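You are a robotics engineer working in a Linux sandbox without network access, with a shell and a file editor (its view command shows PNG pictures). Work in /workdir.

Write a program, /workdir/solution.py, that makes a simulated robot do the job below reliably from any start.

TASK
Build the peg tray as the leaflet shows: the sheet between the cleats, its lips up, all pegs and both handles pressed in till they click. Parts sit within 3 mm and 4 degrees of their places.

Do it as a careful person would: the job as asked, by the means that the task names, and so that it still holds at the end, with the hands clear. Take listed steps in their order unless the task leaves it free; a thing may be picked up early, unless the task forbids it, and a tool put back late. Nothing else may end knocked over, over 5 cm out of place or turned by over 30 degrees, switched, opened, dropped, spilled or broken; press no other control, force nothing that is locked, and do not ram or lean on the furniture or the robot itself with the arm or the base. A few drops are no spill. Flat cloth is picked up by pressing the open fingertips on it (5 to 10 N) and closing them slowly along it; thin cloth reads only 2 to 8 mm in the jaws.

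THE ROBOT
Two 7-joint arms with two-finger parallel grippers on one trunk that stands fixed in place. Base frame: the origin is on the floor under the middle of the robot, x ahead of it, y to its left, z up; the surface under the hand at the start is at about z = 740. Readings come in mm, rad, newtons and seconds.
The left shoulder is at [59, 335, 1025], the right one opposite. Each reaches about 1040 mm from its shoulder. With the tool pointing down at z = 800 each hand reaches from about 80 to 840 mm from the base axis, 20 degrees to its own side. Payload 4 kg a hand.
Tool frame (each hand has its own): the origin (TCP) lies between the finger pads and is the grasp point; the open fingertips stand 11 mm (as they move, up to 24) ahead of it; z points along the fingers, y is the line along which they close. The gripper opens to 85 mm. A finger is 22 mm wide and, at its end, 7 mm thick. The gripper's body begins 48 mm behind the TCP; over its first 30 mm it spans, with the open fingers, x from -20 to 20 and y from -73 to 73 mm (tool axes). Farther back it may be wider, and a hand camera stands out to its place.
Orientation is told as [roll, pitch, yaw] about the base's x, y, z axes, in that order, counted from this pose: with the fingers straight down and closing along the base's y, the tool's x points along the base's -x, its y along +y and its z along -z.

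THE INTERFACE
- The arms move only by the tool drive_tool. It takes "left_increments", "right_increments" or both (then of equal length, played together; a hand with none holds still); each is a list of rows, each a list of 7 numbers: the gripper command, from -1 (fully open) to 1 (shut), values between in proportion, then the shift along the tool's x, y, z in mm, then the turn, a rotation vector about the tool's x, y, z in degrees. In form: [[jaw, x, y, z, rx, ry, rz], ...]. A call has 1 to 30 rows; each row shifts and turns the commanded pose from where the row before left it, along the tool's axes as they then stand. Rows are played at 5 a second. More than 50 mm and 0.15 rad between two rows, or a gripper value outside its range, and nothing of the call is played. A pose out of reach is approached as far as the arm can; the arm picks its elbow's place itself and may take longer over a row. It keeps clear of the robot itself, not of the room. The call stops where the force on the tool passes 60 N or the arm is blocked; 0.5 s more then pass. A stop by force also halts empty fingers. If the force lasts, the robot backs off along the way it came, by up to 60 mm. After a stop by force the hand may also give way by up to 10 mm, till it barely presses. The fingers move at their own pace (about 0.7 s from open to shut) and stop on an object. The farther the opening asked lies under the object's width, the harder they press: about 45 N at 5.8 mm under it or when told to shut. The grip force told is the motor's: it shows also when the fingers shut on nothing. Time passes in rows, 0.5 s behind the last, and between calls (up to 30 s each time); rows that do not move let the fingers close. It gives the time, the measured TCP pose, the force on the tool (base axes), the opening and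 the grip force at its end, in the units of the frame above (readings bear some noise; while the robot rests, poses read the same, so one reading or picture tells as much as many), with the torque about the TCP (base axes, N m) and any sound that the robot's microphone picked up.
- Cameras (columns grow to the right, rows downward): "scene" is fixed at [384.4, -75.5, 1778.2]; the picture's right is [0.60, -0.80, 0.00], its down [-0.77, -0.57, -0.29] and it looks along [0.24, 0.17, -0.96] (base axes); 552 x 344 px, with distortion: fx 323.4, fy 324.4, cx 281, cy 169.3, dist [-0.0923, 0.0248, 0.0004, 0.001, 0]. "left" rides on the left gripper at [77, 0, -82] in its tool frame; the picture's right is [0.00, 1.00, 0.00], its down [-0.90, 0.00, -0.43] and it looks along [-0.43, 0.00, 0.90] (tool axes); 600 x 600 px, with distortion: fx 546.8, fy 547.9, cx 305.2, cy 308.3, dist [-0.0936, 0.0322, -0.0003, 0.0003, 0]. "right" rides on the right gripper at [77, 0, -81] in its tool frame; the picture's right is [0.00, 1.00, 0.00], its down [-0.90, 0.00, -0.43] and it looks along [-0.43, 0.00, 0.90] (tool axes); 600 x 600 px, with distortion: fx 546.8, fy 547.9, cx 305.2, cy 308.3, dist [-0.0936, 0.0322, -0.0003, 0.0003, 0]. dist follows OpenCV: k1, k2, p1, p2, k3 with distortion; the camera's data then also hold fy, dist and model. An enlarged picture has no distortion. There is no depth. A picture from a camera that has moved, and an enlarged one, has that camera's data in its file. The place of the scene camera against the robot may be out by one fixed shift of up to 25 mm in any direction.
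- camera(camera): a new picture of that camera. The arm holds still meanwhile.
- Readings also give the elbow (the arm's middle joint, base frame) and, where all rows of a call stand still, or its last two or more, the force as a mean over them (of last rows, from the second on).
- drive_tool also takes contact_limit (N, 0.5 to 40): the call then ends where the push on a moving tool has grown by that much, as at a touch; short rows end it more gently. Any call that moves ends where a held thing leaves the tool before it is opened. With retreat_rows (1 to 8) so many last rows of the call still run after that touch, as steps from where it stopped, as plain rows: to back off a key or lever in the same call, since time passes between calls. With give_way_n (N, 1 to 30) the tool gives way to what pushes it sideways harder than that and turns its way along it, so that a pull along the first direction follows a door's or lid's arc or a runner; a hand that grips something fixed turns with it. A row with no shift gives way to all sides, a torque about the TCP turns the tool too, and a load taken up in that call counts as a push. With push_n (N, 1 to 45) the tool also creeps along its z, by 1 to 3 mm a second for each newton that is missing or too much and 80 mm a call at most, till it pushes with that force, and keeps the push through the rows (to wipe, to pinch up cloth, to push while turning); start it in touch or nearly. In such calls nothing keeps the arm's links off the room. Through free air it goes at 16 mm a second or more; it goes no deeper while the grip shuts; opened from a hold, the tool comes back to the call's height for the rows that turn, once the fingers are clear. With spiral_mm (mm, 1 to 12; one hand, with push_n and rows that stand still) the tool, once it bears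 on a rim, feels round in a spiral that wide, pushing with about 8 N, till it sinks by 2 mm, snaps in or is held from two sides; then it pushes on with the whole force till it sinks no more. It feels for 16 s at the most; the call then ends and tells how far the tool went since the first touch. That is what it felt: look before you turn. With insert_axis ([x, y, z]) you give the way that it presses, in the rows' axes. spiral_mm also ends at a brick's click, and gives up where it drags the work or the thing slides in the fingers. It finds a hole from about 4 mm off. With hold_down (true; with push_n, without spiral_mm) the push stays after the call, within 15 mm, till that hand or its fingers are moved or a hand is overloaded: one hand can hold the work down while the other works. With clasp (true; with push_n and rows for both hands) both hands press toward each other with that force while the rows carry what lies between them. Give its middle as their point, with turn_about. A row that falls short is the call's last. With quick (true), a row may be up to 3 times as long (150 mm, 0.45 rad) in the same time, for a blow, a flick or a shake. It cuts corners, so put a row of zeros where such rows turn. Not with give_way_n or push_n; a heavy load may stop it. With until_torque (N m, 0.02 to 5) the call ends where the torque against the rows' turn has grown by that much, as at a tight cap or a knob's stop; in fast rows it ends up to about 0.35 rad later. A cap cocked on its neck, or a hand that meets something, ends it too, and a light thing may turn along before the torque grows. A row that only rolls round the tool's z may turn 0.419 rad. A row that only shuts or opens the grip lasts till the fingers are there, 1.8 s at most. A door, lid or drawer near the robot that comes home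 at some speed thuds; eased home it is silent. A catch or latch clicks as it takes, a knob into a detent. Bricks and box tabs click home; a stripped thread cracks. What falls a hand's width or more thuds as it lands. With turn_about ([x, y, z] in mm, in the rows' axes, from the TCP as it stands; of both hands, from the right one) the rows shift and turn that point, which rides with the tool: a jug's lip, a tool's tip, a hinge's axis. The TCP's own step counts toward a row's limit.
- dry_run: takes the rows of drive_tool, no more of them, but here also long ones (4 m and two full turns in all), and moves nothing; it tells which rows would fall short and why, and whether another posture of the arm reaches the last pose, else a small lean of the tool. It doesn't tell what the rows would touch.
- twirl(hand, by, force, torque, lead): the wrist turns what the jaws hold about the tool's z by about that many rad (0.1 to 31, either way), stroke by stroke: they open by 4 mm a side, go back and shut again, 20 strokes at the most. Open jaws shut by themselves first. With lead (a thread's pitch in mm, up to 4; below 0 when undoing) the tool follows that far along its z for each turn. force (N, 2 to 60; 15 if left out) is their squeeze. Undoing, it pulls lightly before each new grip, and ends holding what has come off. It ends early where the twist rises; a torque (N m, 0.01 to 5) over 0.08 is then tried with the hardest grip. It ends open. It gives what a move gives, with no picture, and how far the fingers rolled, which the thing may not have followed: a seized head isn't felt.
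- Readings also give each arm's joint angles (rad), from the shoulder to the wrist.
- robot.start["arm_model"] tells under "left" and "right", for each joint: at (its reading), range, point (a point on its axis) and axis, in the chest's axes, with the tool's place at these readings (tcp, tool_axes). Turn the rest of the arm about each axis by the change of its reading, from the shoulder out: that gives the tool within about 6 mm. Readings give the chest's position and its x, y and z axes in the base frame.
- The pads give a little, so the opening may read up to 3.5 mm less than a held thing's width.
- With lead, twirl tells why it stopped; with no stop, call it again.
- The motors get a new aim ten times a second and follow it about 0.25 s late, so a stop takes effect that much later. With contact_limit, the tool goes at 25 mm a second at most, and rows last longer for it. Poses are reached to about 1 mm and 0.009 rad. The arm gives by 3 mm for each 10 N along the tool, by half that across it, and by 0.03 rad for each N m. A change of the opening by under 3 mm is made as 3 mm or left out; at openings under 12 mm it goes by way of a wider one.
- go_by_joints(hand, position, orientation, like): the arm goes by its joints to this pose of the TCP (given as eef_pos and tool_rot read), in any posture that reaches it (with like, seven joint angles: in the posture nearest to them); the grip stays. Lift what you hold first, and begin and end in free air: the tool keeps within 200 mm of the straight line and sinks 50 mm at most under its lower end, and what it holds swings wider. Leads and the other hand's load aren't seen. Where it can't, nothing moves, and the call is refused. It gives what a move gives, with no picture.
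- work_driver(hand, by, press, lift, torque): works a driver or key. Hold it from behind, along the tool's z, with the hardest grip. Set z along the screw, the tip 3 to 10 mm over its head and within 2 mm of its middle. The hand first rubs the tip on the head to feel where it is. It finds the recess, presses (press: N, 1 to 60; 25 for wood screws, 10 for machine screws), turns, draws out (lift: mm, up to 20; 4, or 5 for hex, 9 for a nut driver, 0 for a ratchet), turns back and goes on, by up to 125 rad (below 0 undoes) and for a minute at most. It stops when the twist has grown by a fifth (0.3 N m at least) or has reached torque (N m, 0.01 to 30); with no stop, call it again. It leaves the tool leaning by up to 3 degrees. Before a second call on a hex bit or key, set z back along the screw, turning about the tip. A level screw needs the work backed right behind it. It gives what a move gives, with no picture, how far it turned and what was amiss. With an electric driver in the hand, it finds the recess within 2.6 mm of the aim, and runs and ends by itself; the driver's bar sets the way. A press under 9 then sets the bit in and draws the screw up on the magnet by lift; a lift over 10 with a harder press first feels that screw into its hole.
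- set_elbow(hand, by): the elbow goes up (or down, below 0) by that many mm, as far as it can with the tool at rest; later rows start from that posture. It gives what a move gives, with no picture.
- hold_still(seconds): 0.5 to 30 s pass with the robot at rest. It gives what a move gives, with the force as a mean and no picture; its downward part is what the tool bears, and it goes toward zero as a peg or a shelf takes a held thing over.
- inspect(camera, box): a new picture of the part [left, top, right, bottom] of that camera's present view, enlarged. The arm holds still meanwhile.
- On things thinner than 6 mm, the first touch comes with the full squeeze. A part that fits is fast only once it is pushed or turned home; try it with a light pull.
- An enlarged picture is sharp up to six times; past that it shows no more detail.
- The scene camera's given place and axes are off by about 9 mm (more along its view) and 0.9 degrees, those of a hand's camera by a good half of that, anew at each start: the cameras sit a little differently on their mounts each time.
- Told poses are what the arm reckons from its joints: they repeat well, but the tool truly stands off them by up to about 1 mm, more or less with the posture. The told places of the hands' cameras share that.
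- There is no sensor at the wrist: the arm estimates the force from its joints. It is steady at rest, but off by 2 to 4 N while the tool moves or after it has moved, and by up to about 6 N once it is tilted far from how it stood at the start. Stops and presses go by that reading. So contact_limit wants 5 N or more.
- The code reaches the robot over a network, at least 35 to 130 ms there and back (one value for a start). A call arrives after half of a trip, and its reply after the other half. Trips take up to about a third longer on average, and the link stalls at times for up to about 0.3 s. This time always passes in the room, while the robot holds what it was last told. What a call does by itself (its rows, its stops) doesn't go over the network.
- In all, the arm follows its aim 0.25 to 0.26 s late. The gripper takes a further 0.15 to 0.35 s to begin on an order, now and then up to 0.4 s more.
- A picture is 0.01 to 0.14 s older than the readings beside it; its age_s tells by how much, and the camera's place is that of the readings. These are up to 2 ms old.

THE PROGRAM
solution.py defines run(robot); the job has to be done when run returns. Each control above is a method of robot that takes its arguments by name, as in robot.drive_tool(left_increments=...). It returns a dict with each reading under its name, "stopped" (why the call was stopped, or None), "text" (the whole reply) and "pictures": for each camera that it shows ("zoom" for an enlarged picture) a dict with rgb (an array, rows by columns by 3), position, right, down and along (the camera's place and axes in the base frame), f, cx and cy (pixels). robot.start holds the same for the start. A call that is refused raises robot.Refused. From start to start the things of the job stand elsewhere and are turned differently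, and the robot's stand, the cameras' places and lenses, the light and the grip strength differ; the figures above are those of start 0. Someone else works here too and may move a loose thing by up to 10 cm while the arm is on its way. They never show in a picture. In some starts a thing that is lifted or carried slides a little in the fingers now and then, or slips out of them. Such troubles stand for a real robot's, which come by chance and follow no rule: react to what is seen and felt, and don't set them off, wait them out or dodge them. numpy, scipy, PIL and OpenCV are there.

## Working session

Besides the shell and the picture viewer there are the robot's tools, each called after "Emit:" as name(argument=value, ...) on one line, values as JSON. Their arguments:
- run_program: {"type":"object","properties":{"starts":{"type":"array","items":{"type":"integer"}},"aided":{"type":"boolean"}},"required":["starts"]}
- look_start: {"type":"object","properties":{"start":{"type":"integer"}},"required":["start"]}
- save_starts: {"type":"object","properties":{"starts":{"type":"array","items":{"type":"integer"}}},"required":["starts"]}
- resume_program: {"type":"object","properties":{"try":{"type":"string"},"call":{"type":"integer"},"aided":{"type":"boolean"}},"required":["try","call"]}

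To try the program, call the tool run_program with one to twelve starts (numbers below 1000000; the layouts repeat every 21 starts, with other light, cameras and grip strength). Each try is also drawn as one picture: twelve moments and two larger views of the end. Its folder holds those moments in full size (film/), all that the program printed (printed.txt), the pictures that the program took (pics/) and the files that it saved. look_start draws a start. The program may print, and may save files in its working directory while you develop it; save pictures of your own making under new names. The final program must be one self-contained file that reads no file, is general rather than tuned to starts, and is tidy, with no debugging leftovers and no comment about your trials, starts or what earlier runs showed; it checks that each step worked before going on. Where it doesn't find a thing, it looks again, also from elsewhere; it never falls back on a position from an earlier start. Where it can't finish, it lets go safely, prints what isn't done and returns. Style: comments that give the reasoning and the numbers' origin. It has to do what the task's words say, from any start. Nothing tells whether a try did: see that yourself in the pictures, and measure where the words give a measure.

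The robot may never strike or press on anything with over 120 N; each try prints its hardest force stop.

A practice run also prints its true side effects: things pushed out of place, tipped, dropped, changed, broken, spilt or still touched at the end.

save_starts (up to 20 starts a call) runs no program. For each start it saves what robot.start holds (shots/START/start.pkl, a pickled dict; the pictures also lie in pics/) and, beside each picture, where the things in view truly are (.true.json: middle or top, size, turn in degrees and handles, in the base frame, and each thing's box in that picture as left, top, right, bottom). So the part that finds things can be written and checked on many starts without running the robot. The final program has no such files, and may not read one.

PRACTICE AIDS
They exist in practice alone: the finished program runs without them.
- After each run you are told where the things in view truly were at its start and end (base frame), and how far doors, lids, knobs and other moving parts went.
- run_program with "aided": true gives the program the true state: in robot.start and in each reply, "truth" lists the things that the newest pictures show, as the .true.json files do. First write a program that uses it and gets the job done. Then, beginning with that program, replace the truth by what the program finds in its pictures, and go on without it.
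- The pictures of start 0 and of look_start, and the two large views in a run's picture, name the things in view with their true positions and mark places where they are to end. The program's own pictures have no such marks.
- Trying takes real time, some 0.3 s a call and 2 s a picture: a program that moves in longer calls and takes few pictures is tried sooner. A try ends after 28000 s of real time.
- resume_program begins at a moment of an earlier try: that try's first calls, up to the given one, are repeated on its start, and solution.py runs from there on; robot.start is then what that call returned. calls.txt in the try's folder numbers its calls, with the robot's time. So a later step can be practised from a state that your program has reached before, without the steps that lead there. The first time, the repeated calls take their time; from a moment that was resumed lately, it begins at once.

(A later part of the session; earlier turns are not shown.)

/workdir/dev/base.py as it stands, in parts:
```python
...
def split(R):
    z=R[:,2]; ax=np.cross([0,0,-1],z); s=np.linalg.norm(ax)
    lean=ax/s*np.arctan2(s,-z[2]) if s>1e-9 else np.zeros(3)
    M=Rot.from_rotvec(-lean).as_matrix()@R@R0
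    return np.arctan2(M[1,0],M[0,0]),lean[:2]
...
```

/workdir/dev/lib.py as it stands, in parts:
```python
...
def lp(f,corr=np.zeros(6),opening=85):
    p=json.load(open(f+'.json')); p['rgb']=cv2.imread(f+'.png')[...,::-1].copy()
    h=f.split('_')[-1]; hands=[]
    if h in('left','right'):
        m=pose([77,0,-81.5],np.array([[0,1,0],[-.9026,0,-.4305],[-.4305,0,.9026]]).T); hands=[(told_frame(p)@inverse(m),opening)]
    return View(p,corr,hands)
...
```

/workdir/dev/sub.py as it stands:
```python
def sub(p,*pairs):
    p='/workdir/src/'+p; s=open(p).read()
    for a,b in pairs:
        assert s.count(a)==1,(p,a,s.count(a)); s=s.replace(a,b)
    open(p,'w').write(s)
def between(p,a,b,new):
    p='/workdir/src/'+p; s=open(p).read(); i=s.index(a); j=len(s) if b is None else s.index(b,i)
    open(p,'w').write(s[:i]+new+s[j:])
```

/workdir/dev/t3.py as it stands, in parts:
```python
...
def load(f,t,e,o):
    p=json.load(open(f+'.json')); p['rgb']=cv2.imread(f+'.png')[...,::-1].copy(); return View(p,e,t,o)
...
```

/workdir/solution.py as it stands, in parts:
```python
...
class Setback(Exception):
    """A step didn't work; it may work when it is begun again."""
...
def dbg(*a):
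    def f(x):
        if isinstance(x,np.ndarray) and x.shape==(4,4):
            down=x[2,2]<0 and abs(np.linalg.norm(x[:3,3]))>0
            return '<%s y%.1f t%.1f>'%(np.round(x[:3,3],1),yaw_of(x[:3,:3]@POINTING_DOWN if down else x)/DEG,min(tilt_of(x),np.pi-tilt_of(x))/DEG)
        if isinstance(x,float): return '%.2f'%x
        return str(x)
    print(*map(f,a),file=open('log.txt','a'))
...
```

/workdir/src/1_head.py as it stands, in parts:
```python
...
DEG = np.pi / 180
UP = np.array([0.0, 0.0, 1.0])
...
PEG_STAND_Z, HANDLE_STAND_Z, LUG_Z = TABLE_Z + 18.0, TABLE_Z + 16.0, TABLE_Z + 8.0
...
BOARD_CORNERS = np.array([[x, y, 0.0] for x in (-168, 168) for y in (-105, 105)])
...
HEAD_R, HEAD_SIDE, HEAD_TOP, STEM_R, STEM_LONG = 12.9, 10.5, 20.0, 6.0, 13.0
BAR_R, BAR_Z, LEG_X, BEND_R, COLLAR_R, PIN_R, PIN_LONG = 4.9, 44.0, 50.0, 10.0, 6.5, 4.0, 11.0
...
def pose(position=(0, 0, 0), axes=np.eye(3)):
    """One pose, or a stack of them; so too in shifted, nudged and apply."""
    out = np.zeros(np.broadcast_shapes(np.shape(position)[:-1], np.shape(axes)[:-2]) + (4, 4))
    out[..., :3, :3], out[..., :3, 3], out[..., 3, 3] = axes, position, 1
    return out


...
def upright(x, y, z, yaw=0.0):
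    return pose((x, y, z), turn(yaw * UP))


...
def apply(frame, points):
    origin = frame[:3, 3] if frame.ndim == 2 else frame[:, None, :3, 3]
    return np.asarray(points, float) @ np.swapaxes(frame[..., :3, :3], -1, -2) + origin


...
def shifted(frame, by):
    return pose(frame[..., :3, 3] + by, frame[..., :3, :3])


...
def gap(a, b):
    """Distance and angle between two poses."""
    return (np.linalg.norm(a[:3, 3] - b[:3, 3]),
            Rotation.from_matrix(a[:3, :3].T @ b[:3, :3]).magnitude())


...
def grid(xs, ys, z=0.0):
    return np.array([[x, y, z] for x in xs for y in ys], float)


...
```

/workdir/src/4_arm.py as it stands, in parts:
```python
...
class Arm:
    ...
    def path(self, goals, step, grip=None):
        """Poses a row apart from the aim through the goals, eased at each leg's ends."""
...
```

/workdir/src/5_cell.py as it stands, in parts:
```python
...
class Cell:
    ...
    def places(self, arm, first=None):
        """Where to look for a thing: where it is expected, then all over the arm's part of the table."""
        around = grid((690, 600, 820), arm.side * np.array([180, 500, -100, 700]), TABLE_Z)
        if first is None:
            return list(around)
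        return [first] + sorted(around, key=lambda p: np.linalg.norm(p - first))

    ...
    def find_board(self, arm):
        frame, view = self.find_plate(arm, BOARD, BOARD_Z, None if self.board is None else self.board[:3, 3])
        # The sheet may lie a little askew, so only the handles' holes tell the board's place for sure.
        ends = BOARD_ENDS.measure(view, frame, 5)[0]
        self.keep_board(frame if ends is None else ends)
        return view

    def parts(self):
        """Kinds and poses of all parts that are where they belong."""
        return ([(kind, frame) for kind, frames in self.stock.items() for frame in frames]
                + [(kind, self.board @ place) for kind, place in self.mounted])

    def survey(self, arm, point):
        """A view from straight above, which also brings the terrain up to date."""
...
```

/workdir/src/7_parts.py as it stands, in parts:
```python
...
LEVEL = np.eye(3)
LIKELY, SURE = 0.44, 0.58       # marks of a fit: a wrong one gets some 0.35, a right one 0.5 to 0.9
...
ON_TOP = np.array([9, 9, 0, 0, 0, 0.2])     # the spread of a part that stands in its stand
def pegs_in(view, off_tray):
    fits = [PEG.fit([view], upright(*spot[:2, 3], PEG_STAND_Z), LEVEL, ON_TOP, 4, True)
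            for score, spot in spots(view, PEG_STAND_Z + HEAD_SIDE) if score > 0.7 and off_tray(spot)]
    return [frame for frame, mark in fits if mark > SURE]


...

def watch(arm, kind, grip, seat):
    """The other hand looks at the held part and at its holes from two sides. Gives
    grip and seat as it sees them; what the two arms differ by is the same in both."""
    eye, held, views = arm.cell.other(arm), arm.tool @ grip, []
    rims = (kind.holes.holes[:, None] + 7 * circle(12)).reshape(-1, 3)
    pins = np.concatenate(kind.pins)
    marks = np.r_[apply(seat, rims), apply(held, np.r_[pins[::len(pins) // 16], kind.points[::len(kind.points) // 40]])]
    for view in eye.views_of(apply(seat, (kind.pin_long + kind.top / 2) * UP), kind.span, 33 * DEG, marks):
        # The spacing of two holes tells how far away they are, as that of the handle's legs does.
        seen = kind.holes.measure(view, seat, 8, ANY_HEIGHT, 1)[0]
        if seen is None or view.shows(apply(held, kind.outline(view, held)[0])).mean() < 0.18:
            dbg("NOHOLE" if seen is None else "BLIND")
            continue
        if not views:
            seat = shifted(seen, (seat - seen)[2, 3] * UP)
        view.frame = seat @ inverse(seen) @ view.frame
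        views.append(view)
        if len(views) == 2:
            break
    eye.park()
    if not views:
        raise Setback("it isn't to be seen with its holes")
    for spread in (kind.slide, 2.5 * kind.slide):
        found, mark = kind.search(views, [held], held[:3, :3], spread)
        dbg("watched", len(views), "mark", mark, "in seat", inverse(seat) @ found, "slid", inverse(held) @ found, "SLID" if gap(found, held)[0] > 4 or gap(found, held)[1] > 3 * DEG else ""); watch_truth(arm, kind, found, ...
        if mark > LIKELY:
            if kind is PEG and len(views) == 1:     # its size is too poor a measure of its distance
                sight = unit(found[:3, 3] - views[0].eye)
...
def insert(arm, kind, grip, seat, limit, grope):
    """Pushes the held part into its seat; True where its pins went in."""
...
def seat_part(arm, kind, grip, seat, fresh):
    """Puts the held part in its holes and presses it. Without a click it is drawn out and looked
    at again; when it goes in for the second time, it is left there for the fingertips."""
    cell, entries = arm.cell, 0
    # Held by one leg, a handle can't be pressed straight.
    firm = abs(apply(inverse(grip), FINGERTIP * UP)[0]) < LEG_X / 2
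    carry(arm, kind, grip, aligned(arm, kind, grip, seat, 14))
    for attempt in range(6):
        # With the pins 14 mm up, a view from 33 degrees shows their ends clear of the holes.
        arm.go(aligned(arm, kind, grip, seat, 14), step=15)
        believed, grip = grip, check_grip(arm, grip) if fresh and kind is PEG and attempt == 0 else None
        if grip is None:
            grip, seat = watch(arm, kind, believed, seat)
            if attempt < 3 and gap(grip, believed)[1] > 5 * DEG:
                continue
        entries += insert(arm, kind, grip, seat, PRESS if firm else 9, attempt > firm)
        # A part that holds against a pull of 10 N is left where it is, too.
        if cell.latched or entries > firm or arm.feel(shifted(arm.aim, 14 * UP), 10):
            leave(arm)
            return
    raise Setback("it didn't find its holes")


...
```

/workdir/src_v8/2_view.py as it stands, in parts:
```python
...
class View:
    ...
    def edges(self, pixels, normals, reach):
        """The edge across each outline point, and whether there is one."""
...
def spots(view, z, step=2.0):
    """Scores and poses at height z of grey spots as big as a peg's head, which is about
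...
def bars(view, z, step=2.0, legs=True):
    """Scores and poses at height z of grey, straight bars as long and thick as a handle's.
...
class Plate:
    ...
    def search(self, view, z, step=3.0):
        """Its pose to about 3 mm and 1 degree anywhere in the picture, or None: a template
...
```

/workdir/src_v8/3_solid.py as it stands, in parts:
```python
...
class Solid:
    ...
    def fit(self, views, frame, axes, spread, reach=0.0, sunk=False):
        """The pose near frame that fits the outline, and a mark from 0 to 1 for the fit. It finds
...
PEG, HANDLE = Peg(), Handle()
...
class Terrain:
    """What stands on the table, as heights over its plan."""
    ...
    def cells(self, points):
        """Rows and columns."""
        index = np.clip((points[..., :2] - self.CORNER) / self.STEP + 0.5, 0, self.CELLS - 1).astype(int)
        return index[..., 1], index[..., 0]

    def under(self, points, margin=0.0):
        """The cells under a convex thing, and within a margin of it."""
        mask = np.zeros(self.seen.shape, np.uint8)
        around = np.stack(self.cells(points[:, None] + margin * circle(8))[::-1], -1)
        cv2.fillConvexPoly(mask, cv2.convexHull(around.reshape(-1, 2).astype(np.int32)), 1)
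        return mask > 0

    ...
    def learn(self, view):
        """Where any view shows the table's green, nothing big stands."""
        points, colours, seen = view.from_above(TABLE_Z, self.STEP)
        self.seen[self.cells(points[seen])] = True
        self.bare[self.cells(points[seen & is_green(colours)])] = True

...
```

View /tmp/a.png

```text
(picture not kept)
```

```bash
cd /workdir; export OMP_NUM_THREADS=1; python3 - <<'E'
import sys; sys.path.insert(0,'dev')
from sub import sub,between
between('7_parts.py','def pegs_in(view):','    if not cell.parts():','''def pegs_in(view, off_tray):
    fits = [PEG.fit([view], upright(*spot[:2, 3], PEG_STAND_Z), LEVEL, ON_TOP, 4, True)
            for score, spot in spots(view, PEG_STAND_Z + HEAD_SIDE) if score > 0.7 and off_tray(spot)]
    return [frame for frame, mark in fits if mark > SURE]


def handles_in(view, off_tray):
    """Bars are also found on the leaflet and along edges. The handles stand side by side, 70 mm
    apart, so each bar is tried with a fellow on either side of it; the pair that fits best wins."""
    def fitted(frame):
        return HANDLE.search([view], [frame] * 4, LEVEL, 0.4 * ON_TOP, True)

    best = (2 * LIKELY, [])
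    for bar in [bar for _, bar in bars(view, HANDLE_STAND_Z + BAR_Z, legs=False) if off_tray(bar)][:8]:
        first, mark = fitted(shifted(bar, -BAR_Z * UP))
        for fellow in filter(off_tray, first @ pose(grid([0], (-70, 70)))) if mark > LIKELY else ():
            second, second_mark = fitted(fellow)
            distance, angle = gap(second, fellow)
            if distance < BAR_R + 2 and angle < 4 * DEG and mark + second_mark > best[0]:
                best = (mark + second_mark, [first, second])
    return best[1]


def take_stock(cell):
    """Finds the parts in their stands. Those nearest to the board are used first."""
    terrain = cell.terrain
    terrain.learn(cell.find_board(cell.left))
    # A lip or the board's edge looks like a bar; taken to be as high as one, it seems up to 25 mm off.
    tray = terrain.under(apply(cell.board, BOARD_CORNERS), 25)
    for point in cell.places(cell.right, cell.board[:3, 3] + [-50, -300, 0]):
        view = cell.survey(cell.right, point)
        for kind, finder in ((PEG, pegs_in), (HANDLE, handles_in)):
            found = finder(view, lambda frame: not tray[terrain.cells(frame[:3, 3])])
            if len(found) > len(cell.stock[kind]):
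                cell.stock[kind] = sorted(found, key=lambda frame: gap(frame, cell.board)[0])
        if all(len(frames) >= kind.count for kind, frames in cell.stock.items()):
            break
''')
E
python3 - <<'E'
import json,glob
print(json.dumps(json.load(open('/workdir/shots/77/pics/000_scene.true.json')))[:900])
E
nproc; ls shots | tr '\n' ' '
```

```text
{"time_s": 0.0, "things": [{"name": "tray board", "centre": [694.0, 180.0, 750.0], "size": [336.0, 210.0, 20.0], "yaw": 7.0, "tilt": 0, "foot_top_z": [740.0, 760.0], "box": [235, 96, 343, 200]}, {"name": "facing sheet", "centre": [692.0, 449.0, 749.0], "size": [280.0, 190.0, 18.0], "yaw": 175.0, "tilt": 0, "foot_top_z": [740.0, 758.0], "box": [201, 57, 291, 131]}, {"name": "locating peg", "centre": [555.0, -2.0, 761.0], "size": [26.0, 26.0, 33.0], "yaw": -90.0, "tilt": 0, "foot_top_z": [745.0, 778.0], "box": [285, 206, 294, 214]}, {"name": "locating peg", "centre": [555.0, -50.0, 761.0], "size": [26.0, 26.0, 33.0], "yaw": -90.0, "tilt": 0, "foot_top_z": [745.0, 778.0], "box": [294, 218, 302, 226]}, {"name": "locating peg", "centre": [555.0, -98.0, 761.0], "size": [26.0, 26.0, 33.0], "yaw": -90.0, "tilt": 0, "foot_top_z": [745.0, 778.0], "box": [302, 230, 311, 238]}, {"name": "locating pe
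1
0 1 10 11 12 13 14 15 16 17 18 19 2 3 300 301 302 303 304 305 306 307 308 309 310 311 312 313 314 315 316 317 318 319 4 5 6 7 77 8 9 
```

```bash
cd /workdir; export OMP_NUM_THREADS=1; python3 - <<'E'
import sys; sys.path.insert(0,'dev')
from sub import sub
sub('7_parts.py',('''    # A lip or the board's edge looks like a bar; taken to be as high as one, it seems up to 25 mm off.
    tray = terrain.under(apply(cell.board, BOARD_CORNERS), 25)''','''    # A lip or a cleat looks like a bar; taken to be as high as one, it seems to lie beside the board.
    # No part in a stand is within 20 mm of the board, even where the two touch.
    tray = terrain.under(apply(cell.board, BOARD_CORNERS), 20)'''))
E
cat > /tmp/t2.py <<'E'
exec(open('/workdir/dev/lib.py').read())
truth={}
for f in glob.glob('/workdir/shots/*/pics/000_scene.true.json'):
    truth[int(f.split('/')[3])%21]=json.load(open(f))['things']
done=set()
for d in sorted(glob.glob('/workdir/runs/0[345]*'),reverse=True):
    st=int(d.split('start')[1])
    if st in done or int(d.split('/')[-1][:3])<33: continue
    c=[p[:-4] for p in sorted(glob.glob(d+'/pics/*_right.png')) if (lambda j:j['along'][2]<-0.99 and abs(j['position'][2]-1160)<8)(json.load(open(p[:-4]+'.json')))]
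    if not c: continue
    done.add(st); v=lp(c[0]); T=truth[st%21]
    b=[t for t in T if 'board' in t['name']][0]; board=upright(*b['centre'][:2],756,b['yaw']*DEG)
    ter=Terrain(); tray=ter.under(apply(board,BOARD_CORNERS),20); off=lambda f: not tray[ter.cells(f[:3,3])]
    t0=time.time(); hs=handles_in(v,off); ps=pegs_in(v,off)
    H=np.array([t['centre'][:2] for t in T if 'handle' in t['name']]); P=np.array([t['centre'][:2] for t in T if 'peg' in t['name']])
    shift=np.mean([p[:2,3]-P[np.linalg.norm(P-p[:2,3],axis=1).argmin()] for p in ps],0) if ps else 0
    e=[np.linalg.norm(H+shift-h[:2,3],axis=1).min() for h in hs]
    marks=[HANDLE.fit([v],h,LEVEL,0.1*ON_TOP,0,True)[1] for h in hs]
    print(d[14:],len(ps),len(hs),np.array(e),np.array(marks),'%.1f %.1f'%(gap(hs[0],hs[1])[0],gap(hs[0],hs[1])[1]/DEG) if hs else '','BAD' if len(ps)!=6 or len(hs)!=2 or max(e)>7 else '',flush=True)
E
timeout 570 python3 /tmp/t2.py
```

```text
050_start83 6 2 [1.94 0.53] [0.63 0.7 ] 70.3 0.3 
050_start82 6 2 [1.78 2.17] [0.85 0.7 ] 71.7 0.1 
050_start81 6 2 [1.33 2.02] [0.64 0.68] 71.2 0.2 
050_start80 6 2 [3.17 2.62] [0.5  0.54] 68.6 0.7 
050_start77 6 2 [3.53 5.94] [0.51 0.5 ] 68.4 0.8 
050_start75 6 2 [1.64 2.19] [0.71 0.7 ] 71.6 0.0 
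050_start71 6 2 [1.8  1.74] [0.69 0.7 ] 71.3 0.1 
050_start68 6 2 [1.09 1.71] [0.75 0.72] 70.8 0.1 
050_start56 6 2 [1.58 2.97] [0.6  0.57] 71.5 0.5 
050_start47 6 2 [1.05 0.24] [0.62 0.67] 70.3 0.0 
050_start39 6 2 [1.61 1.25] [0.52 0.55] 69.2 0.1 
050_start35 6 2 [1.72 4.06] [0.54 0.56] 70.1 0.8 
046_start79 6 2 [11.27 11.17] [0.62 0.55] 67.7 0.7 BAD
046_start78 6 2 [1.36 2.73] [0.53 0.53] 69.1 0.0 
046_start76 6 2 [0.39 0.25] [0.66 0.65] 69.9 0.3 
046_start74 6 2 [0.8  0.92] [0.76 0.7 ] 70.7 0.0 
046_start73 6 2 [2.81 2.72] [0.52 0.61] 71.5 0.5 
046_start72 6 2 [6.2  5.77] [0.58 0.6 ] 68.6 0.0 
046_start70 6 2 [3.38 3.76] [0.65 0.74] 72.0 0.0 
046_start69 6 2 [2.14 3.04] [0.7  0.61] 71.7 0.4 
043_start67 6 2 [0.99 1.06] [0.63 0.65] 70.5 0.2 
043_start66 6 2 [11.46 10.24] [0.48 0.55] 67.4 0.7 BAD
043_start65 6 2 [3.85 0.53] [0.67 0.68] 70.0 0.0 
043_start64 6 2 [1.27 4.69] [0.62 0.59] 68.8 0.0 
043_start63 6 2 [2.84 1.17] [0.63 0.62] 69.4 0.1 
043_start62 6 2 [4.39 2.07] [0.62 0.68] 69.4 0.1 
043_start61 6 2 [2.78 2.22] [0.6  0.52] 70.7 2.4 
043_start60 6 2 [2.15 2.11] [0.62 0.61] 70.4 0.3 
043_start59 6 2 [2.89 1.48] [0.51 0.56] 70.6 1.0 
043_start58 6 2 [3.24 1.27] [0.68 0.68] 70.0 0.0 
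043_start20 6 2 [1.43 1.41] [0.72 0.66] 71.1 0.1 
042_start50 6 2 [6.17 1.1 ] [0.59 0.63] 69.3 0.0 
041_start57 6 2 [1.92 2.71] [0.56 0.57] 71.6 1.5 
041_start54 6 2 [4.1 1.7] [0.73 0.68] 69.6 0.2 
041_start44 6 2 [2.58 7.33] [0.62 0.61] 69.4 0.9 BAD
041_start36 6 2 [2.89 1.44] [0.54 0.59] 69.6 0.7 
041_start33 6 2 [0.5  1.45] [0.63 0.65] 70.9 0.1 
041_start21 6 2 [4.06 4.72] [0.58 0.66] 69.5 0.7 
038_start55 6 2 [7.01 6.11] [0.63 0.54] 67.5 0.5 BAD
038_start53 6 2 [10.78 10.11] [0.59 0.57] 66.9 0.8 BAD
```

```bash
cd /workdir; for d in runs/02[5-9]* runs/0[345]*; do [ -f $d/log.txt ] && grep -E "pressed|TAMPED|^watched|SETBACK|^PART|MOVED.*board|grasped" $d/log.txt | awk -v d=${d#runs/} '/^grasped/{g=$2" "$3} /^PART/{f=0} /pressed False/{ if(!f) print "== " d " grip " g; f=1} f&&n<9{ s=$0; gsub(/\/-?[0-9]+,-?[0-9]+,/,"/",s); print "  " substr(s,1,200)} /pressed True|TAMPED.*True/{f=0}'; done | head -120
```

```text
== 027_start4 grip 
  pressed False 12.8/-0 9.6/0 9.5/4 9.4/8 9.4/12 9.4/15 9.4/18 9.3/22 9.3/25 at <[-1.4  0.1  9.3] y-0.2 t1.4>
  watched 2 share 0.73 in seat <[-3.8  4.3 30.6] y-0.1 t1.5> slid <[-3.6  3.8  3.7] y-0.0 t1.8> SLID
  pressed True 12.7/0 10.7/1 9.1/4 6.5/4 5.6/8 5.1/10 4.4/14 0.1/10* at <[-0.4 -0.6  0.1] y-0.1 t0.7>
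== 030_start1 grip 9.50 35.70
  pressed False 10.5/-2 7.5/-3 4.2/-2 1.8/-2 1.7/1 1.5/6 1.2/8 at <[-0.4 -0.2  1.2] y-0.1 t0.7>
  TAMPED left <[674.6  36.1 829.3] y-115.9 t10.0> True 12.6/2 9.7/2 6.9/2 3.8/2 1.2/1 1.0/5 0.8/9 0.7/12 0.6/14 -0.2/17*
== 030_start5 grip 9.50 28.90
  pressed False 11.8/-1 9.3/1 8.8/5 8.7/11 at <[-0.1  0.1  8.7] y0.4 t0.8>
  watched 1 mark 0.68 in seat <[ 0.5  0.2 24.4] y0.2 t0.4> slid <[0.1 0.2 0.1] y0.2 t0.4> 
  pressed False 10.5/0 8.8/4 8.8/9 at <[0.3 0.9 8.8] y-0.2 t0.5>
  watched 1 mark 0.68 in seat <[ 0.4 -0.7 24.5] y0.2 t0.1> slid <[-0.1 -0.7 -0.1] y0.1 t0.2> 
  pressed False 10.3/0 8.8/3 8.6/7 8.5/13 -0.4/7 -0.3/12 at <[-0.6  2.3 -0.3] y-0.2 t0.1>
  TAMPED right <[518.3 148.2 829.3] y-43.5 t10.0> True 13.6/1 10.1/0 7.2/2 4.3/2 1.0/2 0.9/6 0.7/8 0.5/10 0.3/14 -0.4/17*
== 032_start10 grip 25.20 44.70
  pressed False 12.6/-0 10.1/0 10.0/4 10.0/8 9.9/11 at <[-0.8  0.   9.9] y0.1 t0.3>
  watched 2 mark 0.62 in seat <[ 4.1  0.6 30.5] y0.1 t3.9> slid <[4.6 1.2 2.7] y0.0 t3.8> SLID
  pressed True 12.4/-1 10.9/1 9.6/4 6.7/3 5.8/6 5.0/9 4.4/12 3.7/15 0.0/14* at <[0.3 0.1 0. ] y0.1 t0.4>
== 032_start10 grip 9.60 44.80
  pressed False 11.0/-1 7.7/-1 4.9/0 1.8/0 1.6/4 1.4/4 0.8/7 0.7/10 at <[-0.   0.8  0.7] y-0.2 t1.2>
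  TAMPED left <[835.  155.3 829.3] y-118.1 t22.0> True 13.5/-2 10.2/-1 7.3/-2 4.3/-2 1.2/-1 -0.8/0 -0.6/4 -1.0/7 -1.2/10 -1.3/12 -1.3/13 -2.3/15*
== 032_start11 grip 9.50 33.10
  pressed False 11.7/1 8.5/-0 4.8/2 2.8/2 1.6/4 0.9/6 0.3/8 0.3/10 at <[0.5 0.5 0.3] y0.2 t0.8>
  TAMPED left <[889.5 200.4 828.8] y-114.3 t30.0> True 13.3/0 10.1/2 7.1/0 4.1/1 1.1/2 0.2/4 0.0/6 -0.1/7 -0.2/9 -0.2/12 -1.0/15*
== 032_start11 grip 10.00 33.20
  pressed False 10.1/1 7.2/0 4.9/-1 1.8/2 1.4/5 0.8/8 0.8/13 at <[-0.  -0.2  0.8] y-0.2 t0.4>
  TAMPED left <[594.4 116.3 829.3] y-112.2 t10.0> True 13.9/0 10.6/1 7.7/2 4.3/1 1.4/1 0.9/5 0.8/8 0.6/12 -0.1/15*
== 032_start14 grip 9.60 38.20
  pressed False 12.0/1 8.4/2 4.9/2 2.6/3 0.9/5 0.4/8 0.4/14 at <[ 0.4 -0.4  0.4] y0.0 t0.5>
  TAMPED right <[541.3 164.2 829.3] y-44.0 t10.0> True 12.9/-1 9.9/0 7.1/-0 4.1/-0 1.0/-1 1.0/2 0.8/6 0.7/8 0.6/11 0.5/13 -0.5/17*
== 032_start2 grip 9.50 39.80
  pressed False 10.5/-2 7.1/-2 4.2/-1 1.8/-0 0.7/4 0.6/10 at <[0.  0.3 0.6] y0.0 t0.5>
  TAMPED right <[549.3 179.2 829.3] y-43.6 t10.0> True 12.9/-1 10.3/-0 6.7/-0 4.7/-1 1.6/1 1.4/4 1.1/8 1.0/11 0.2/15*
== 032_start2 grip 9.50 40.20
  pressed False 11.2/-1 8.4/-1 5.6/-2 1.9/-2 1.7/1 1.4/4 0.4/6 0.5/8 at <[-0.   0.8  0.5] y0.1 t1.0>
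  TAMPED left <[859.1 186.2 829.1] y-130.7 t26.0> True 12.5/0 9.6/1 6.4/0 3.7/2 0.7/1 0.6/4 0.5/6 0.2/8 0.0/11 -0.1/13 -0.9/16*
== 032_start3 grip 9.60 28.70
  pressed False 11.1/1 9.7/2 9.6/6 9.5/9 at <[0.1 0.2 9.5] y0.2 t0.7>
  watched 1 mark 0.69 in seat <[ 0.  -0.8 24.8] y0.2 t0.8> slid <[-0.5 -0.8 -0.2] y0.1 t1.0> 
  pressed False 11.7/-1 10.4/4 10.4/6 at <[-0.6  0.6 10.4] y-0.2 t0.5>
  watched 1 mark 0.73 in seat <[ 0.2  0.1 24.6] y-0.2 t0.4> slid <[-1.4 -0.2 -0.6] y-0.1 t0.3> 
  pressed False 10.8/-0 9.3/3 9.3/6 9.2/10 -1.0/6 -1.0/9 -1.2/11 at <[-3.3  1.7 -1.2] y-1.5 t2.4>
  TAMPED left <[845.4 215.4 829.3] y-68.6 t22.0> True 12.9/-0 10.0/-0 6.9/-0 3.8/1 1.0/1 0.8/4 0.7/6 0.6/9 0.4/10 0.3/12 -0.6/15*
== 032_start6 grip 9.60 20.90
  pressed False 10.7/-1 8.4/-0 8.4/3 8.4/6 8.6/9 at <[-0.3  1.5  8.6] y-0.3 t0.7>
  watched 1 mark 0.72 in seat <[-0.2 -0.4 24.9] y-0.0 t1.3> slid <[-0.2 -0.4 -0.4] y0.0 t1.6> 
  pressed False 11.0/-0 8.9/-1 8.4/2 8.4/6 8.5/9 at <[-0.4  1.2  8.5] y0.2 t1.0>
  watched 1 mark 0.71 in seat <[ 0.5 -0.8 24.6] y0.3 t0.9> slid <[ 0.  -0.6 -0. ] y0.0 t1.0> 
  pressed False 10.6/-2 8.4/-0 8.4/3 8.4/6 -2.5/2 -2.4/6 at <[-5.5  0.4 -2.4] y-0.6 t2.4>
  TAMPED left <[807.   86.3 829.4] y-93.4 t18.0> True 13.1/0 10.1/1 6.8/0 4.1/2 1.0/2 0.7/4 0.8/6 0.7/8 0.5/11 0.4/13 -0.8/15*
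== 032_start8 grip 9.60 33.80
  pressed False 10.8/0 6.4/-1 4.6/-1 2.5/1 1.2/3 0.4/4 -0.0/7 0.0/10 at <[ 0.8 -0.7  0. ] y-0.2 t0.8>
  TAMPED left <[874.5 112.3 828.3] y-75.0 t34.0> True 12.7/-0 9.9/-0 6.8/1 3.8/0 1.1/1 0.3/3 0.0/5 0.1/7 -0.1/10 -0.2/12 -0.9/13*
== 032_start9 grip 9.60 37.70
  pressed False 10.7/-0 7.4/-1 5.1/0 2.2/0 1.6/6 1.1/7 at <[-0.1  0.3  1.1] y0.0 t0.5>
  TAMPED left <[666.4  38.7 829.3] y-116.0 t10.0> True 13.1/1 10.1/1 6.8/1 3.6/0 1.5/0 1.1/3 1.0/8 0.8/11 0.7/13 -0.2/15*
== 032_start9 grip 9.60 37.80
  pressed False 11.3/1 9.0/1 6.2/2 2.8/1 1.3/4 1.0/9 1.0/14 at <[ 0.2 -0.1  1. ] y0.1 t0.8>
  TAMPED left <[615.6 350.3 829.3] y-88.4 t10.0> True 13.0/1 9.9/0 7.0/0 4.3/1 1.3/1 1.0/5 0.9/10 0.7/14 0.6/16 -0.2/21*
== 033_start21 grip 9.50 33.30
  pressed False 11.5/1 9.0/2 8.8/5 8.8/9 at <[-0.7  0.1  8.8] y-0.1 t0.1>
  watched 1 mark 0.62 in seat <[ 0.5  0.5 26. ] y-0.2 t0.4> slid <[0.4 0.7 0.4] y-0.2 t0.4> 
  pressed False 11.6/0 9.3/3 9.3/7 9.3/10 at <[-0.4  0.2  9.3] y-0.3 t0.4>
  watched 1 mark 0.63 in seat <[ 0.5 -0.4 25.1] y0.4 t0.4> slid <[ 0.5 -0.1 -0.8] y0.1 t0.3> 
  pressed True 10.6/-0 9.1/4 9.1/8 -2.0/4 -2.0/8 -2.2/12 -2.9/14* at <[-0.8 -3.7 -2.9] y-0.2 t1.1>
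== 034_start37 grip 9.50 43.80
  pressed False 10.2/0 9.0/1 9.0/6 8.6/8 7.7/11 6.6/11 6.3/14 6.1/18 5.8/20 4.8/21 4.6/24 4.5/28 at <[ 4.9 -1.8  4.5] y0.6 t1.7>
  watched 2 mark 0.68 in seat <[-3.5  3.7 29. ] y-3.4 t7.5> slid <[-5.   3.1  2.4] y-3.3 t8.0> SLID
  watched 2 mark 0.70 in seat <[-0.5 -0.4 25.2] y0.4 t0.1> slid <[-0.2  0.4 -0.3] y0.2 t0.1> 
  pressed True 11.1/1 8.1/3 5.6/2 2.2/3 1.8/6 1.7/9 1.7/13 1.6/16 0.3/17* at <[ 0.3 -0.6  0.3] y-0.1 t0.7>
== 034_start44 grip 25.50 35.40
  pressed False 13.7/1 11.1/4 9.9/6 8.7/8 at <[-0.1  0.1  8.7] y0.0 t0.2>
  watched 2 mark 0.00 in seat <[ 0.4 -0.  28.1] y0.0 t1.2> slid <[ 0.4 -0.6  0.2] y-0.0 t1.2> 
  watched 2 mark 0.00 in seat <[ 0.8 -0.  28.1] y0.0 t1.3> slid <[ 0.8 -0.6  0.2] y-0.0 t1.1> 
  pressed True 12.7/-2 10.6/1 9.4/5 6.6/6 5.9/9 5.0/12 4.4/15 0.2/14* at <[-0.1  0.4  0.2] y0.0 t0.5>
== 034_start44 grip 25.20 34.60
  pressed False 13.6/-0 10.5/2 9.8/5 8.7/6 at <[-0.3  0.1  8.7] y-0.0 t0.6>
  watched 2 mark 0.59 in seat <[-0.   0.1 26.3] y-0.2 t3.1> slid <[ 0.  -1.6  0. ] y0.0 t3.2> SLID
  pressed True 12.8/1 10.5/1 9.1/3 8.3/6 5.6/9 5.0/12 4.7/14 3.8/17 -0.1/14* at <[-0.6 -0.  -0.1] y0.1 t1.1>
== 038_start54 grip 9.70 31.60
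  pressed False 10.9/1 9.4/3 9.3/6 9.2/10 9.2/14 at <[-0.9 -0.2  9.2] y0.1 t0.5>
  watched 1 mark 0.61 in seat <[-0.5 -0.2 23.8] y-0.1 t0.0> slid <[ 0.  -0.3 -0.3] y-0.1 t0.2> 
  pressed False 10.7/2 8.8/3 8.7/6 8.7/10 at <[-0.9 -0.1  8.7] y-0.1 t0.6>
  watched 1 mark 0.61 in seat <[-0.5  0.3 24.1] y-0.1 t0.3> slid <[0.1 0.  0.2] y0.0 t0.4> 
  pressed False 11.1/1 9.6/2 9.1/6 8.8/9 8.7/13 4.7/12 4.6/16 4.3/20 4.3/24 3.0/25 at <[ 0.8 -0.5  3. ] y-1.4 t1.1>
  watched 1 mark 0.57 in seat <[ 1.3  1.1 25.5] y0.7 t1.3> slid <[0.4 0.4 6. ] y-0.1 t1.2> SLID
  pressed False 11.0/1 9.0/3 9.1/7 9.1/10 2.4/6 2.0/10 1.9/13 1.8/16 1.6/19 1.6/23 1.3/26 at <[-5.9 -4.7  1.3] y2.4 t0.5>
  TAMPED left <[719.9 413.3 829.3] y-83.2 t10.0> False 12.5/1 9.4/2 7.7/1 6.1/4 6.0/8 5.9/12 5.8/16 5.8/18 5.7/21 5.6/25 5.6/28 5.4/32 5.4/35 5.3/39 5.2/42
  grasped 9.70 32.00 [-1.1 -0.1  2.4]
  watched 2 mark 0.63 in seat <[-0.4 -2.5 25. ] y-0.3 t2.6> slid <[-1.5  2.8 -0.3] y0.3 t2.7> 
  pressed True 11.2/1 8.0/0 5.4/0 2.1/1 1.9/5 1.9/7 1.8/12 1.6/15 1.2/19 -0.9/19* at <[ 0.6 -0.2 -0.9] y0.1 t0.9>
== 038_start57 grip 9.60 33.00
  pressed False 11.0/1 7.9/2 6.4/5 6.2/8 6.2/11 6.1/14 6.0/18 6.0/21 5.8/24 5.5/28 at <[-1.9  1.   5.5] y0.4 t1.9>
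  watched 1 mark 0.65 in seat <[ 0.7 -1.1 25.9] y-0.4 t1.4> slid <[ 0.8 -0.5  1.3] y-0.6 t1.2> 
  pressed False 10.9/2 7.6/2 6.1/4 6.0/8 5.9/10 5.8/15 5.8/19 5.9/22 5.8/26 at <[-1.5  1.2  5.8] y0.0 t1.4>
  TAMPED left <[720.8 222.  829.3] y-99.7 t10.0> False 13.2/2 11.2/3 11.1/7 11.0/11 10.8/14 10.8/18 10.8/19 10.7/23 10.6/26 10.6/30 10.5/33 10.4/36 10.4/39 10.3/43
  grasped 9.60 33.20 [1.2 1.1 2.6]
  watched 2 mark 0.60 in seat <[ 0.5  0.1 25.3] y0.5 t0.8> slid <[-1.3 -0.2  0.2] y0.4 t1.2> 
  pressed True 11.0/2 7.7/1 4.6/2 1.9/2 1.8/5 1.8/9 1.6/12 1.3/15 0.2/17* at <[-1.2  0.3  0.2] y0.1 t1.1>
== 046_start77 grip 9.70 27.20
  pressed False 10.6/-0 8.1/0 4.9/1 1.9/1 -1.2/1 -4.0/1 at <[-0.3  0.1 -4. ] y-0.1 t0.3>
  watched 2 mark 0.31 in seat <[ 0.5 -7.3 29.5] y-2.9 t7.0> slid <[ 0.3 -6.7  4.6] y-2.8 t7.0> SLID
  watched 2 mark 0.62 in seat <[ -0.  -43.4  64.2] y2.6 t79.9> slid <[ -0.4 -42.8  39.3] y2.4 t79.8> SLID
  watched 2 mark 0.60 in seat <[ 0.7  9.  18.8] y0.5 t60.0> slid <[ 0.1  0.1 -0.5] y0.0 t0.4> 
  pressed False 5.5/2 2.8/3 -0.2/2 -2.2/5 -5.0/4 at <[ 0.4 11.6 -5. ] y-0.2 t60.0>
  TAMPED right <[539.8 165.3 829.3] y-43.9 t10.0> False 12.7/2 9.7/3 6.9/4 3.5/3 0.7/2 -2.4/2 -5.4/2
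  grasped 9.70 27.40 [-1.4  1.1  3.5]
  watched 2 mark 0.63 in seat <[-0.1  0.3 25.5] y-0.2 t0.5> slid <[-0.2 -0.1  1.3] y-0.2 t0.7> 
  pressed False 10.3/0 7.2/0 4.7/2 1.6/2 1.4/5 1.2/6 0.8/10 at <[ 0.2 -0.5  0.8] y0.1 t0.8>
  TAMPED right <[539.7 167.1 829.3] y-43.8 t10.0> True 12.9/2 9.7/1 6.8/1 3.9/2 1.3/4 1.1/8 1.0/11 0.9/14 0.8/17 -0.2/19*
== 050_start71 grip 25.60 23.70
  pressed False 11.9/-0 10.6/2 9.5/4 4.8/4 4.7/7 3.7/9 3.1/12 2.6/13 -0.1/14 -0.1/16 -0.2/19 -0.2/21 -0.3/24 at <[ 0.   0.1 -0.3] y0.3 t1.0>
        MOVED [166] tray board [738. 173. 750.] [733. 173. 757.] -22.00
  SETBACK peg the left arm was stopped: stopped in row 6 (left hand): the arm was blocked; the commanded pose is now the measured one 178 
        MOVED [187] tray board [729. 173. 756.] [729. 172. 750.] -22.00
  TAMPED left <[840.1 178.9 802.5] y-101.3 t18.0> True 13.1/0 9.9/1 7.2/2 4.2/2 3.3/5 3.1/7 2.9/9 2.2/11 0.3/12*
== 050_start83 grip 9.50 25.10
  pressed False 11.4/-1 10.3/2 10.3/6 10.1/9 at <[-0.5 -1.2 10.1] y0.2 t0.3>
  watched 2 mark 0.68 in seat <[ 0.2  0.1 25.1] y0.2 t1.0> slid <[-0.1  0.5  0.6] y0.1 t1.0> 
  pressed True 11.2/0 8.1/-1 5.4/-1 2.1/0 1.7/3 1.6/6 1.3/10 1.1/12 0.1/14* at <[-1.  -1.3  0.1] y-0.1 t0.9>
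```

```bash
cd /workdir; python3 - <<'E'
import sys; sys.path.insert(0,'dev')
from sub import sub
sub('7_parts.py',('def watch(arm, kind, grip, seat):','def watch(arm, kind, grip, seat, been_in):'),
('''    if not views:
        raise Setback("it isn't to be seen with its holes")
''','''    if not views:
        # Pins that stick in their holes hide them still, and lift the light board: they have to go back down.
        if been_in:
            dbg("STUCK")
            return grip, seat
        raise Setback("it isn't to be seen with its holes")
'''),
('grip, seat = watch(arm, kind, believed, seat)','grip, seat = watch(arm, kind, believed, seat, entries > 0)'))
E
dev/mk.sh; grep -n "watch(" solution.py
```

```text
1406:    def watch(plate):
1420:    board = watch(BOARD_ENDS) if nearly_there else None
1427:        board = watch(BOARD)
1677:def watch(arm, kind, grip, seat, been_in):
1778:            grip, seat = watch(arm, kind, believed, seat, entries > 0)
```

Emit:
run_program(starts=[56,77,71,98,14], aided=true)

```text
start 56: the program ran to its end; ended at 714 s after 388 calls; force stops 0; side effects: none; picture: runs/051_start56/film.png
truly, at the start (base frame, mm): tray board middle [694.0, 180.0, 750.0], turned 7.0 degrees; facing sheet middle [692.0, 449.0, 749.0], turned 175.0 degrees; locating peg middle [555.0, -2.0, 761.0], turned -90.0 degrees; locating peg middle [555.0, -50.0, 761.0], turned -90.0 degrees; locating peg middle [555.0, -98.0, 761.0], turned -90.0 degrees; locating peg middle [605.0, -2.0, 761.0], turned -90.0 degrees; locating peg middle [605.0, -50.0, 761.0], turned -90.0 degrees; locating peg middle [605.0, -98.0, 761.0], turned -90.0 degrees; carrying handle middle [740.0, -15.0, 775.0], turned -90.0 degrees;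 carrying handle middle [740.0, -85.0, 775.0], turned -90.0 degrees
truly, at the end (base frame, mm): tray board middle [695.0, 180.0, 750.0], turned 7.0 degrees; facing sheet middle [695.0, 180.0, 765.0], turned -173.0 degrees; locating peg middle [590.0, 217.0, 762.0], turned -70.0 degrees; locating peg middle [689.0, 229.0, 761.0], turned -60.0 degrees; locating peg middle [789.0, 241.0, 761.0], turned -54.0 degrees; locating peg middle [601.0, 120.0, 761.0], turned -77.0 degrees; locating peg middle [701.0, 132.0, 761.0], turned -63.0 degrees; locating peg middle [800.0, 143.0, 762.0], turned -63.0 degrees; carrying handle middle [851.0, 198.0, 775.0], turned 7.0 degrees; carrying handle middle [539.0, 162.0, 775.0], turned 7.0 degrees
The tray is built.

start 77: the program ran to its end; ended at 687 s after 380 calls; force stops 0; side effects: none; picture: runs/051_start77/film.png
truly, at the start (base frame, mm): tray board middle [694.0, 180.0, 750.0], turned 7.0 degrees; facing sheet middle [692.0, 449.0, 749.0], turned 175.0 degrees; locating peg middle [555.0, -2.0, 761.0], turned -90.0 degrees; locating peg middle [555.0, -50.0, 761.0], turned -90.0 degrees; locating peg middle [555.0, -98.0, 761.0], turned -90.0 degrees; locating peg middle [605.0, -2.0, 761.0], turned -90.0 degrees; locating peg middle [605.0, -50.0, 761.0], turned -90.0 degrees; locating peg middle [605.0, -98.0, 761.0], turned -90.0 degrees; carrying handle middle [740.0, -15.0, 775.0], turned -90.0 degrees; carrying handle middle [740.0, -85.0, 775.0], turned -90.0 degrees
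truly, at the end (base frame, mm): tray board middle [695.0, 180.0, 750.0], turned 7.0 degrees; facing sheet middle [696.0, 180.0, 765.0], turned -173.0 degrees; locating peg middle [590.0, 217.0, 762.0], turned -69.0 degrees; locating peg middle [689.0, 229.0, 762.0], turned -67.0 degrees; locating peg middle [789.0, 241.0, 762.0], turned -49.0 degrees; locating peg middle [602.0, 120.0, 762.0], turned -82.0 degrees; locating peg middle [701.0, 132.0, 762.0], turned -63.0 degrees; locating peg middle [800.0, 143.0, 761.0], turned -63.0 degrees; carrying handle middle [851.0, 199.0, 775.0], turned 7.0 degrees; carrying handle middle [539.0, 162.0, 775.0], turned 6.0 degrees
The tray is built.

start 71: the program ran to its end; ended at 784 s after 425 calls; force stops 0; side effects: none; picture: runs/051_start71/film.png
truly, at the start (base frame, mm): tray board middle [738.0, 173.0, 750.0], turned -22.0 degrees; facing sheet middle [758.0, 534.0, 749.0], turned -41.0 degrees; locating peg middle [605.0, -102.0, 761.0], turned -90.0 degrees; locating peg middle [605.0, -150.0, 761.0], turned -90.0 degrees; locating peg middle [605.0, -198.0, 761.0], turned -90.0 degrees; locating peg middle [655.0, -102.0, 761.0], turned -90.0 degrees; locating peg middle [655.0, -150.0, 761.0], turned -90.0 degrees; locating peg middle [655.0, -198.0, 761.0], turned -90.0 degrees; carrying handle middle [790.0, -115.0, 775.0], turned -90.0 degrees; carrying handle middle [790.0, -185.0, 775.0], turned -90.0 degrees
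truly, at the end (base frame, mm): tray board middle [737.0, 171.0, 750.0], turned -22.0 degrees; facing sheet middle [738.0, 170.0, 765.0], turned -22.0 degrees; locating peg middle [812.0, 88.0, 762.0], turned -71.0 degrees; locating peg middle [719.0, 125.0, 761.0], turned -71.0 degrees; locating peg middle [626.0, 163.0, 762.0], turned -66.0 degrees; locating peg middle [848.0, 179.0, 762.0], turned -61.0 degrees; locating peg middle [756.0, 216.0, 762.0], turned -61.0 degrees; locating peg middle [663.0, 254.0, 762.0], turned -61.0 degrees; carrying handle middle [883.0, 112.0, 775.0], turned -22.0 degrees; carrying handle middle [592.0, 230.0, 775.0], turned -22.0 degrees
sheet: the sheet doesn't lie between the cleats
sheet: the jaws shut to 9.6 mm instead of 0.8 to 3.2
The tray is built.

start 98: the program ran to its end; ended at 685 s after 387 calls; force stops 0; side effects: none; picture: runs/051_start98/film.png
truly, at the start (base frame, mm): tray board middle [694.0, 180.0, 750.0], turned 7.0 degrees; facing sheet middle [692.0, 449.0, 749.0], turned 175.0 degrees; locating peg middle [555.0, -2.0, 761.0], turned -90.0 degrees; locating peg middle [555.0, -50.0, 761.0], turned -90.0 degrees; locating peg middle [555.0, -98.0, 761.0], turned -90.0 degrees; locating peg middle [605.0, -2.0, 761.0], turned -90.0 degrees; locating peg middle [605.0, -50.0, 761.0], turned -90.0 degrees; locating peg middle [605.0, -98.0, 761.0], turned -90.0 degrees; carrying handle middle [740.0, -15.0, 775.0], turned -90.0 degrees; carrying handle middle [740.0, -85.0, 775.0], turned -90.0 degrees
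truly, at the end (base frame, mm): tray board middle [696.0, 181.0, 750.0], turned 7.0 degrees; facing sheet middle [696.0, 182.0, 765.0], turned -173.0 degrees; locating peg middle [591.0, 218.0, 761.0], turned -70.0 degrees; locating peg middle [691.0, 230.0, 762.0], turned -68.0 degrees; locating peg middle [790.0, 242.0, 761.0], turned -50.0 degrees; locating peg middle [603.0, 121.0, 762.0], turned -80.0 degrees; locating peg middle [702.0, 133.0, 761.0], turned -73.0 degrees; locating peg middle [801.0, 144.0, 761.0], turned -63.0 degrees; carrying handle middle [852.0, 200.0, 775.0], turned 7.0 degrees; carrying handle middle [540.0, 163.0, 775.0], turned 7.0 degrees
The tray is built.

start 14: the program ran to its end; ended at 830 s after 437 calls; force stops 0; side effects: none; picture: runs/051_start14/film.png
truly, at the start (base frame, mm): tray board middle [694.0, 180.0, 750.0], turned 7.0 degrees; facing sheet middle [692.0, 449.0, 749.0], turned 175.0 degrees; locating peg middle [555.0, -2.0, 761.0], turned -90.0 degrees; locating peg middle [555.0, -50.0, 761.0], turned -90.0 degrees; locating peg middle [555.0, -98.0, 761.0], turned -90.0 degrees; locating peg middle [605.0, -2.0, 761.0], turned -90.0 degrees; locating peg middle [605.0, -50.0, 761.0], turned -90.0 degrees; locating peg middle [605.0, -98.0, 761.0], turned -90.0 degrees; carrying handle middle [740.0, -15.0, 775.0], turned -90.0 degrees; carrying handle middle [740.0, -85.0, 775.0], turned -90.0 degrees
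truly, at the end (base frame, mm): tray board middle [695.0, 180.0, 750.0], turned 7.0 degrees; facing sheet middle [695.0, 181.0, 765.0], turned -174.0 degrees; locating peg middle [590.0, 217.0, 761.0], turned -53.0 degrees; locating peg middle [689.0, 229.0, 761.0], turned -62.0 degrees; locating peg middle [789.0, 240.0, 761.0], turned -50.0 degrees; locating peg middle [601.0, 120.0, 761.0], turned -79.0 degrees; locating peg middle [701.0, 132.0, 761.0], turned -71.0 degrees; locating peg middle [800.0, 143.0, 761.0], turned -63.0 degrees; carrying handle middle [851.0, 198.0, 775.0], turned 7.0 degrees; carrying handle middle [539.0, 162.0, 775.0], turned 6.0 degrees
peg: it slipped out of the jaws
The tray is built.
```

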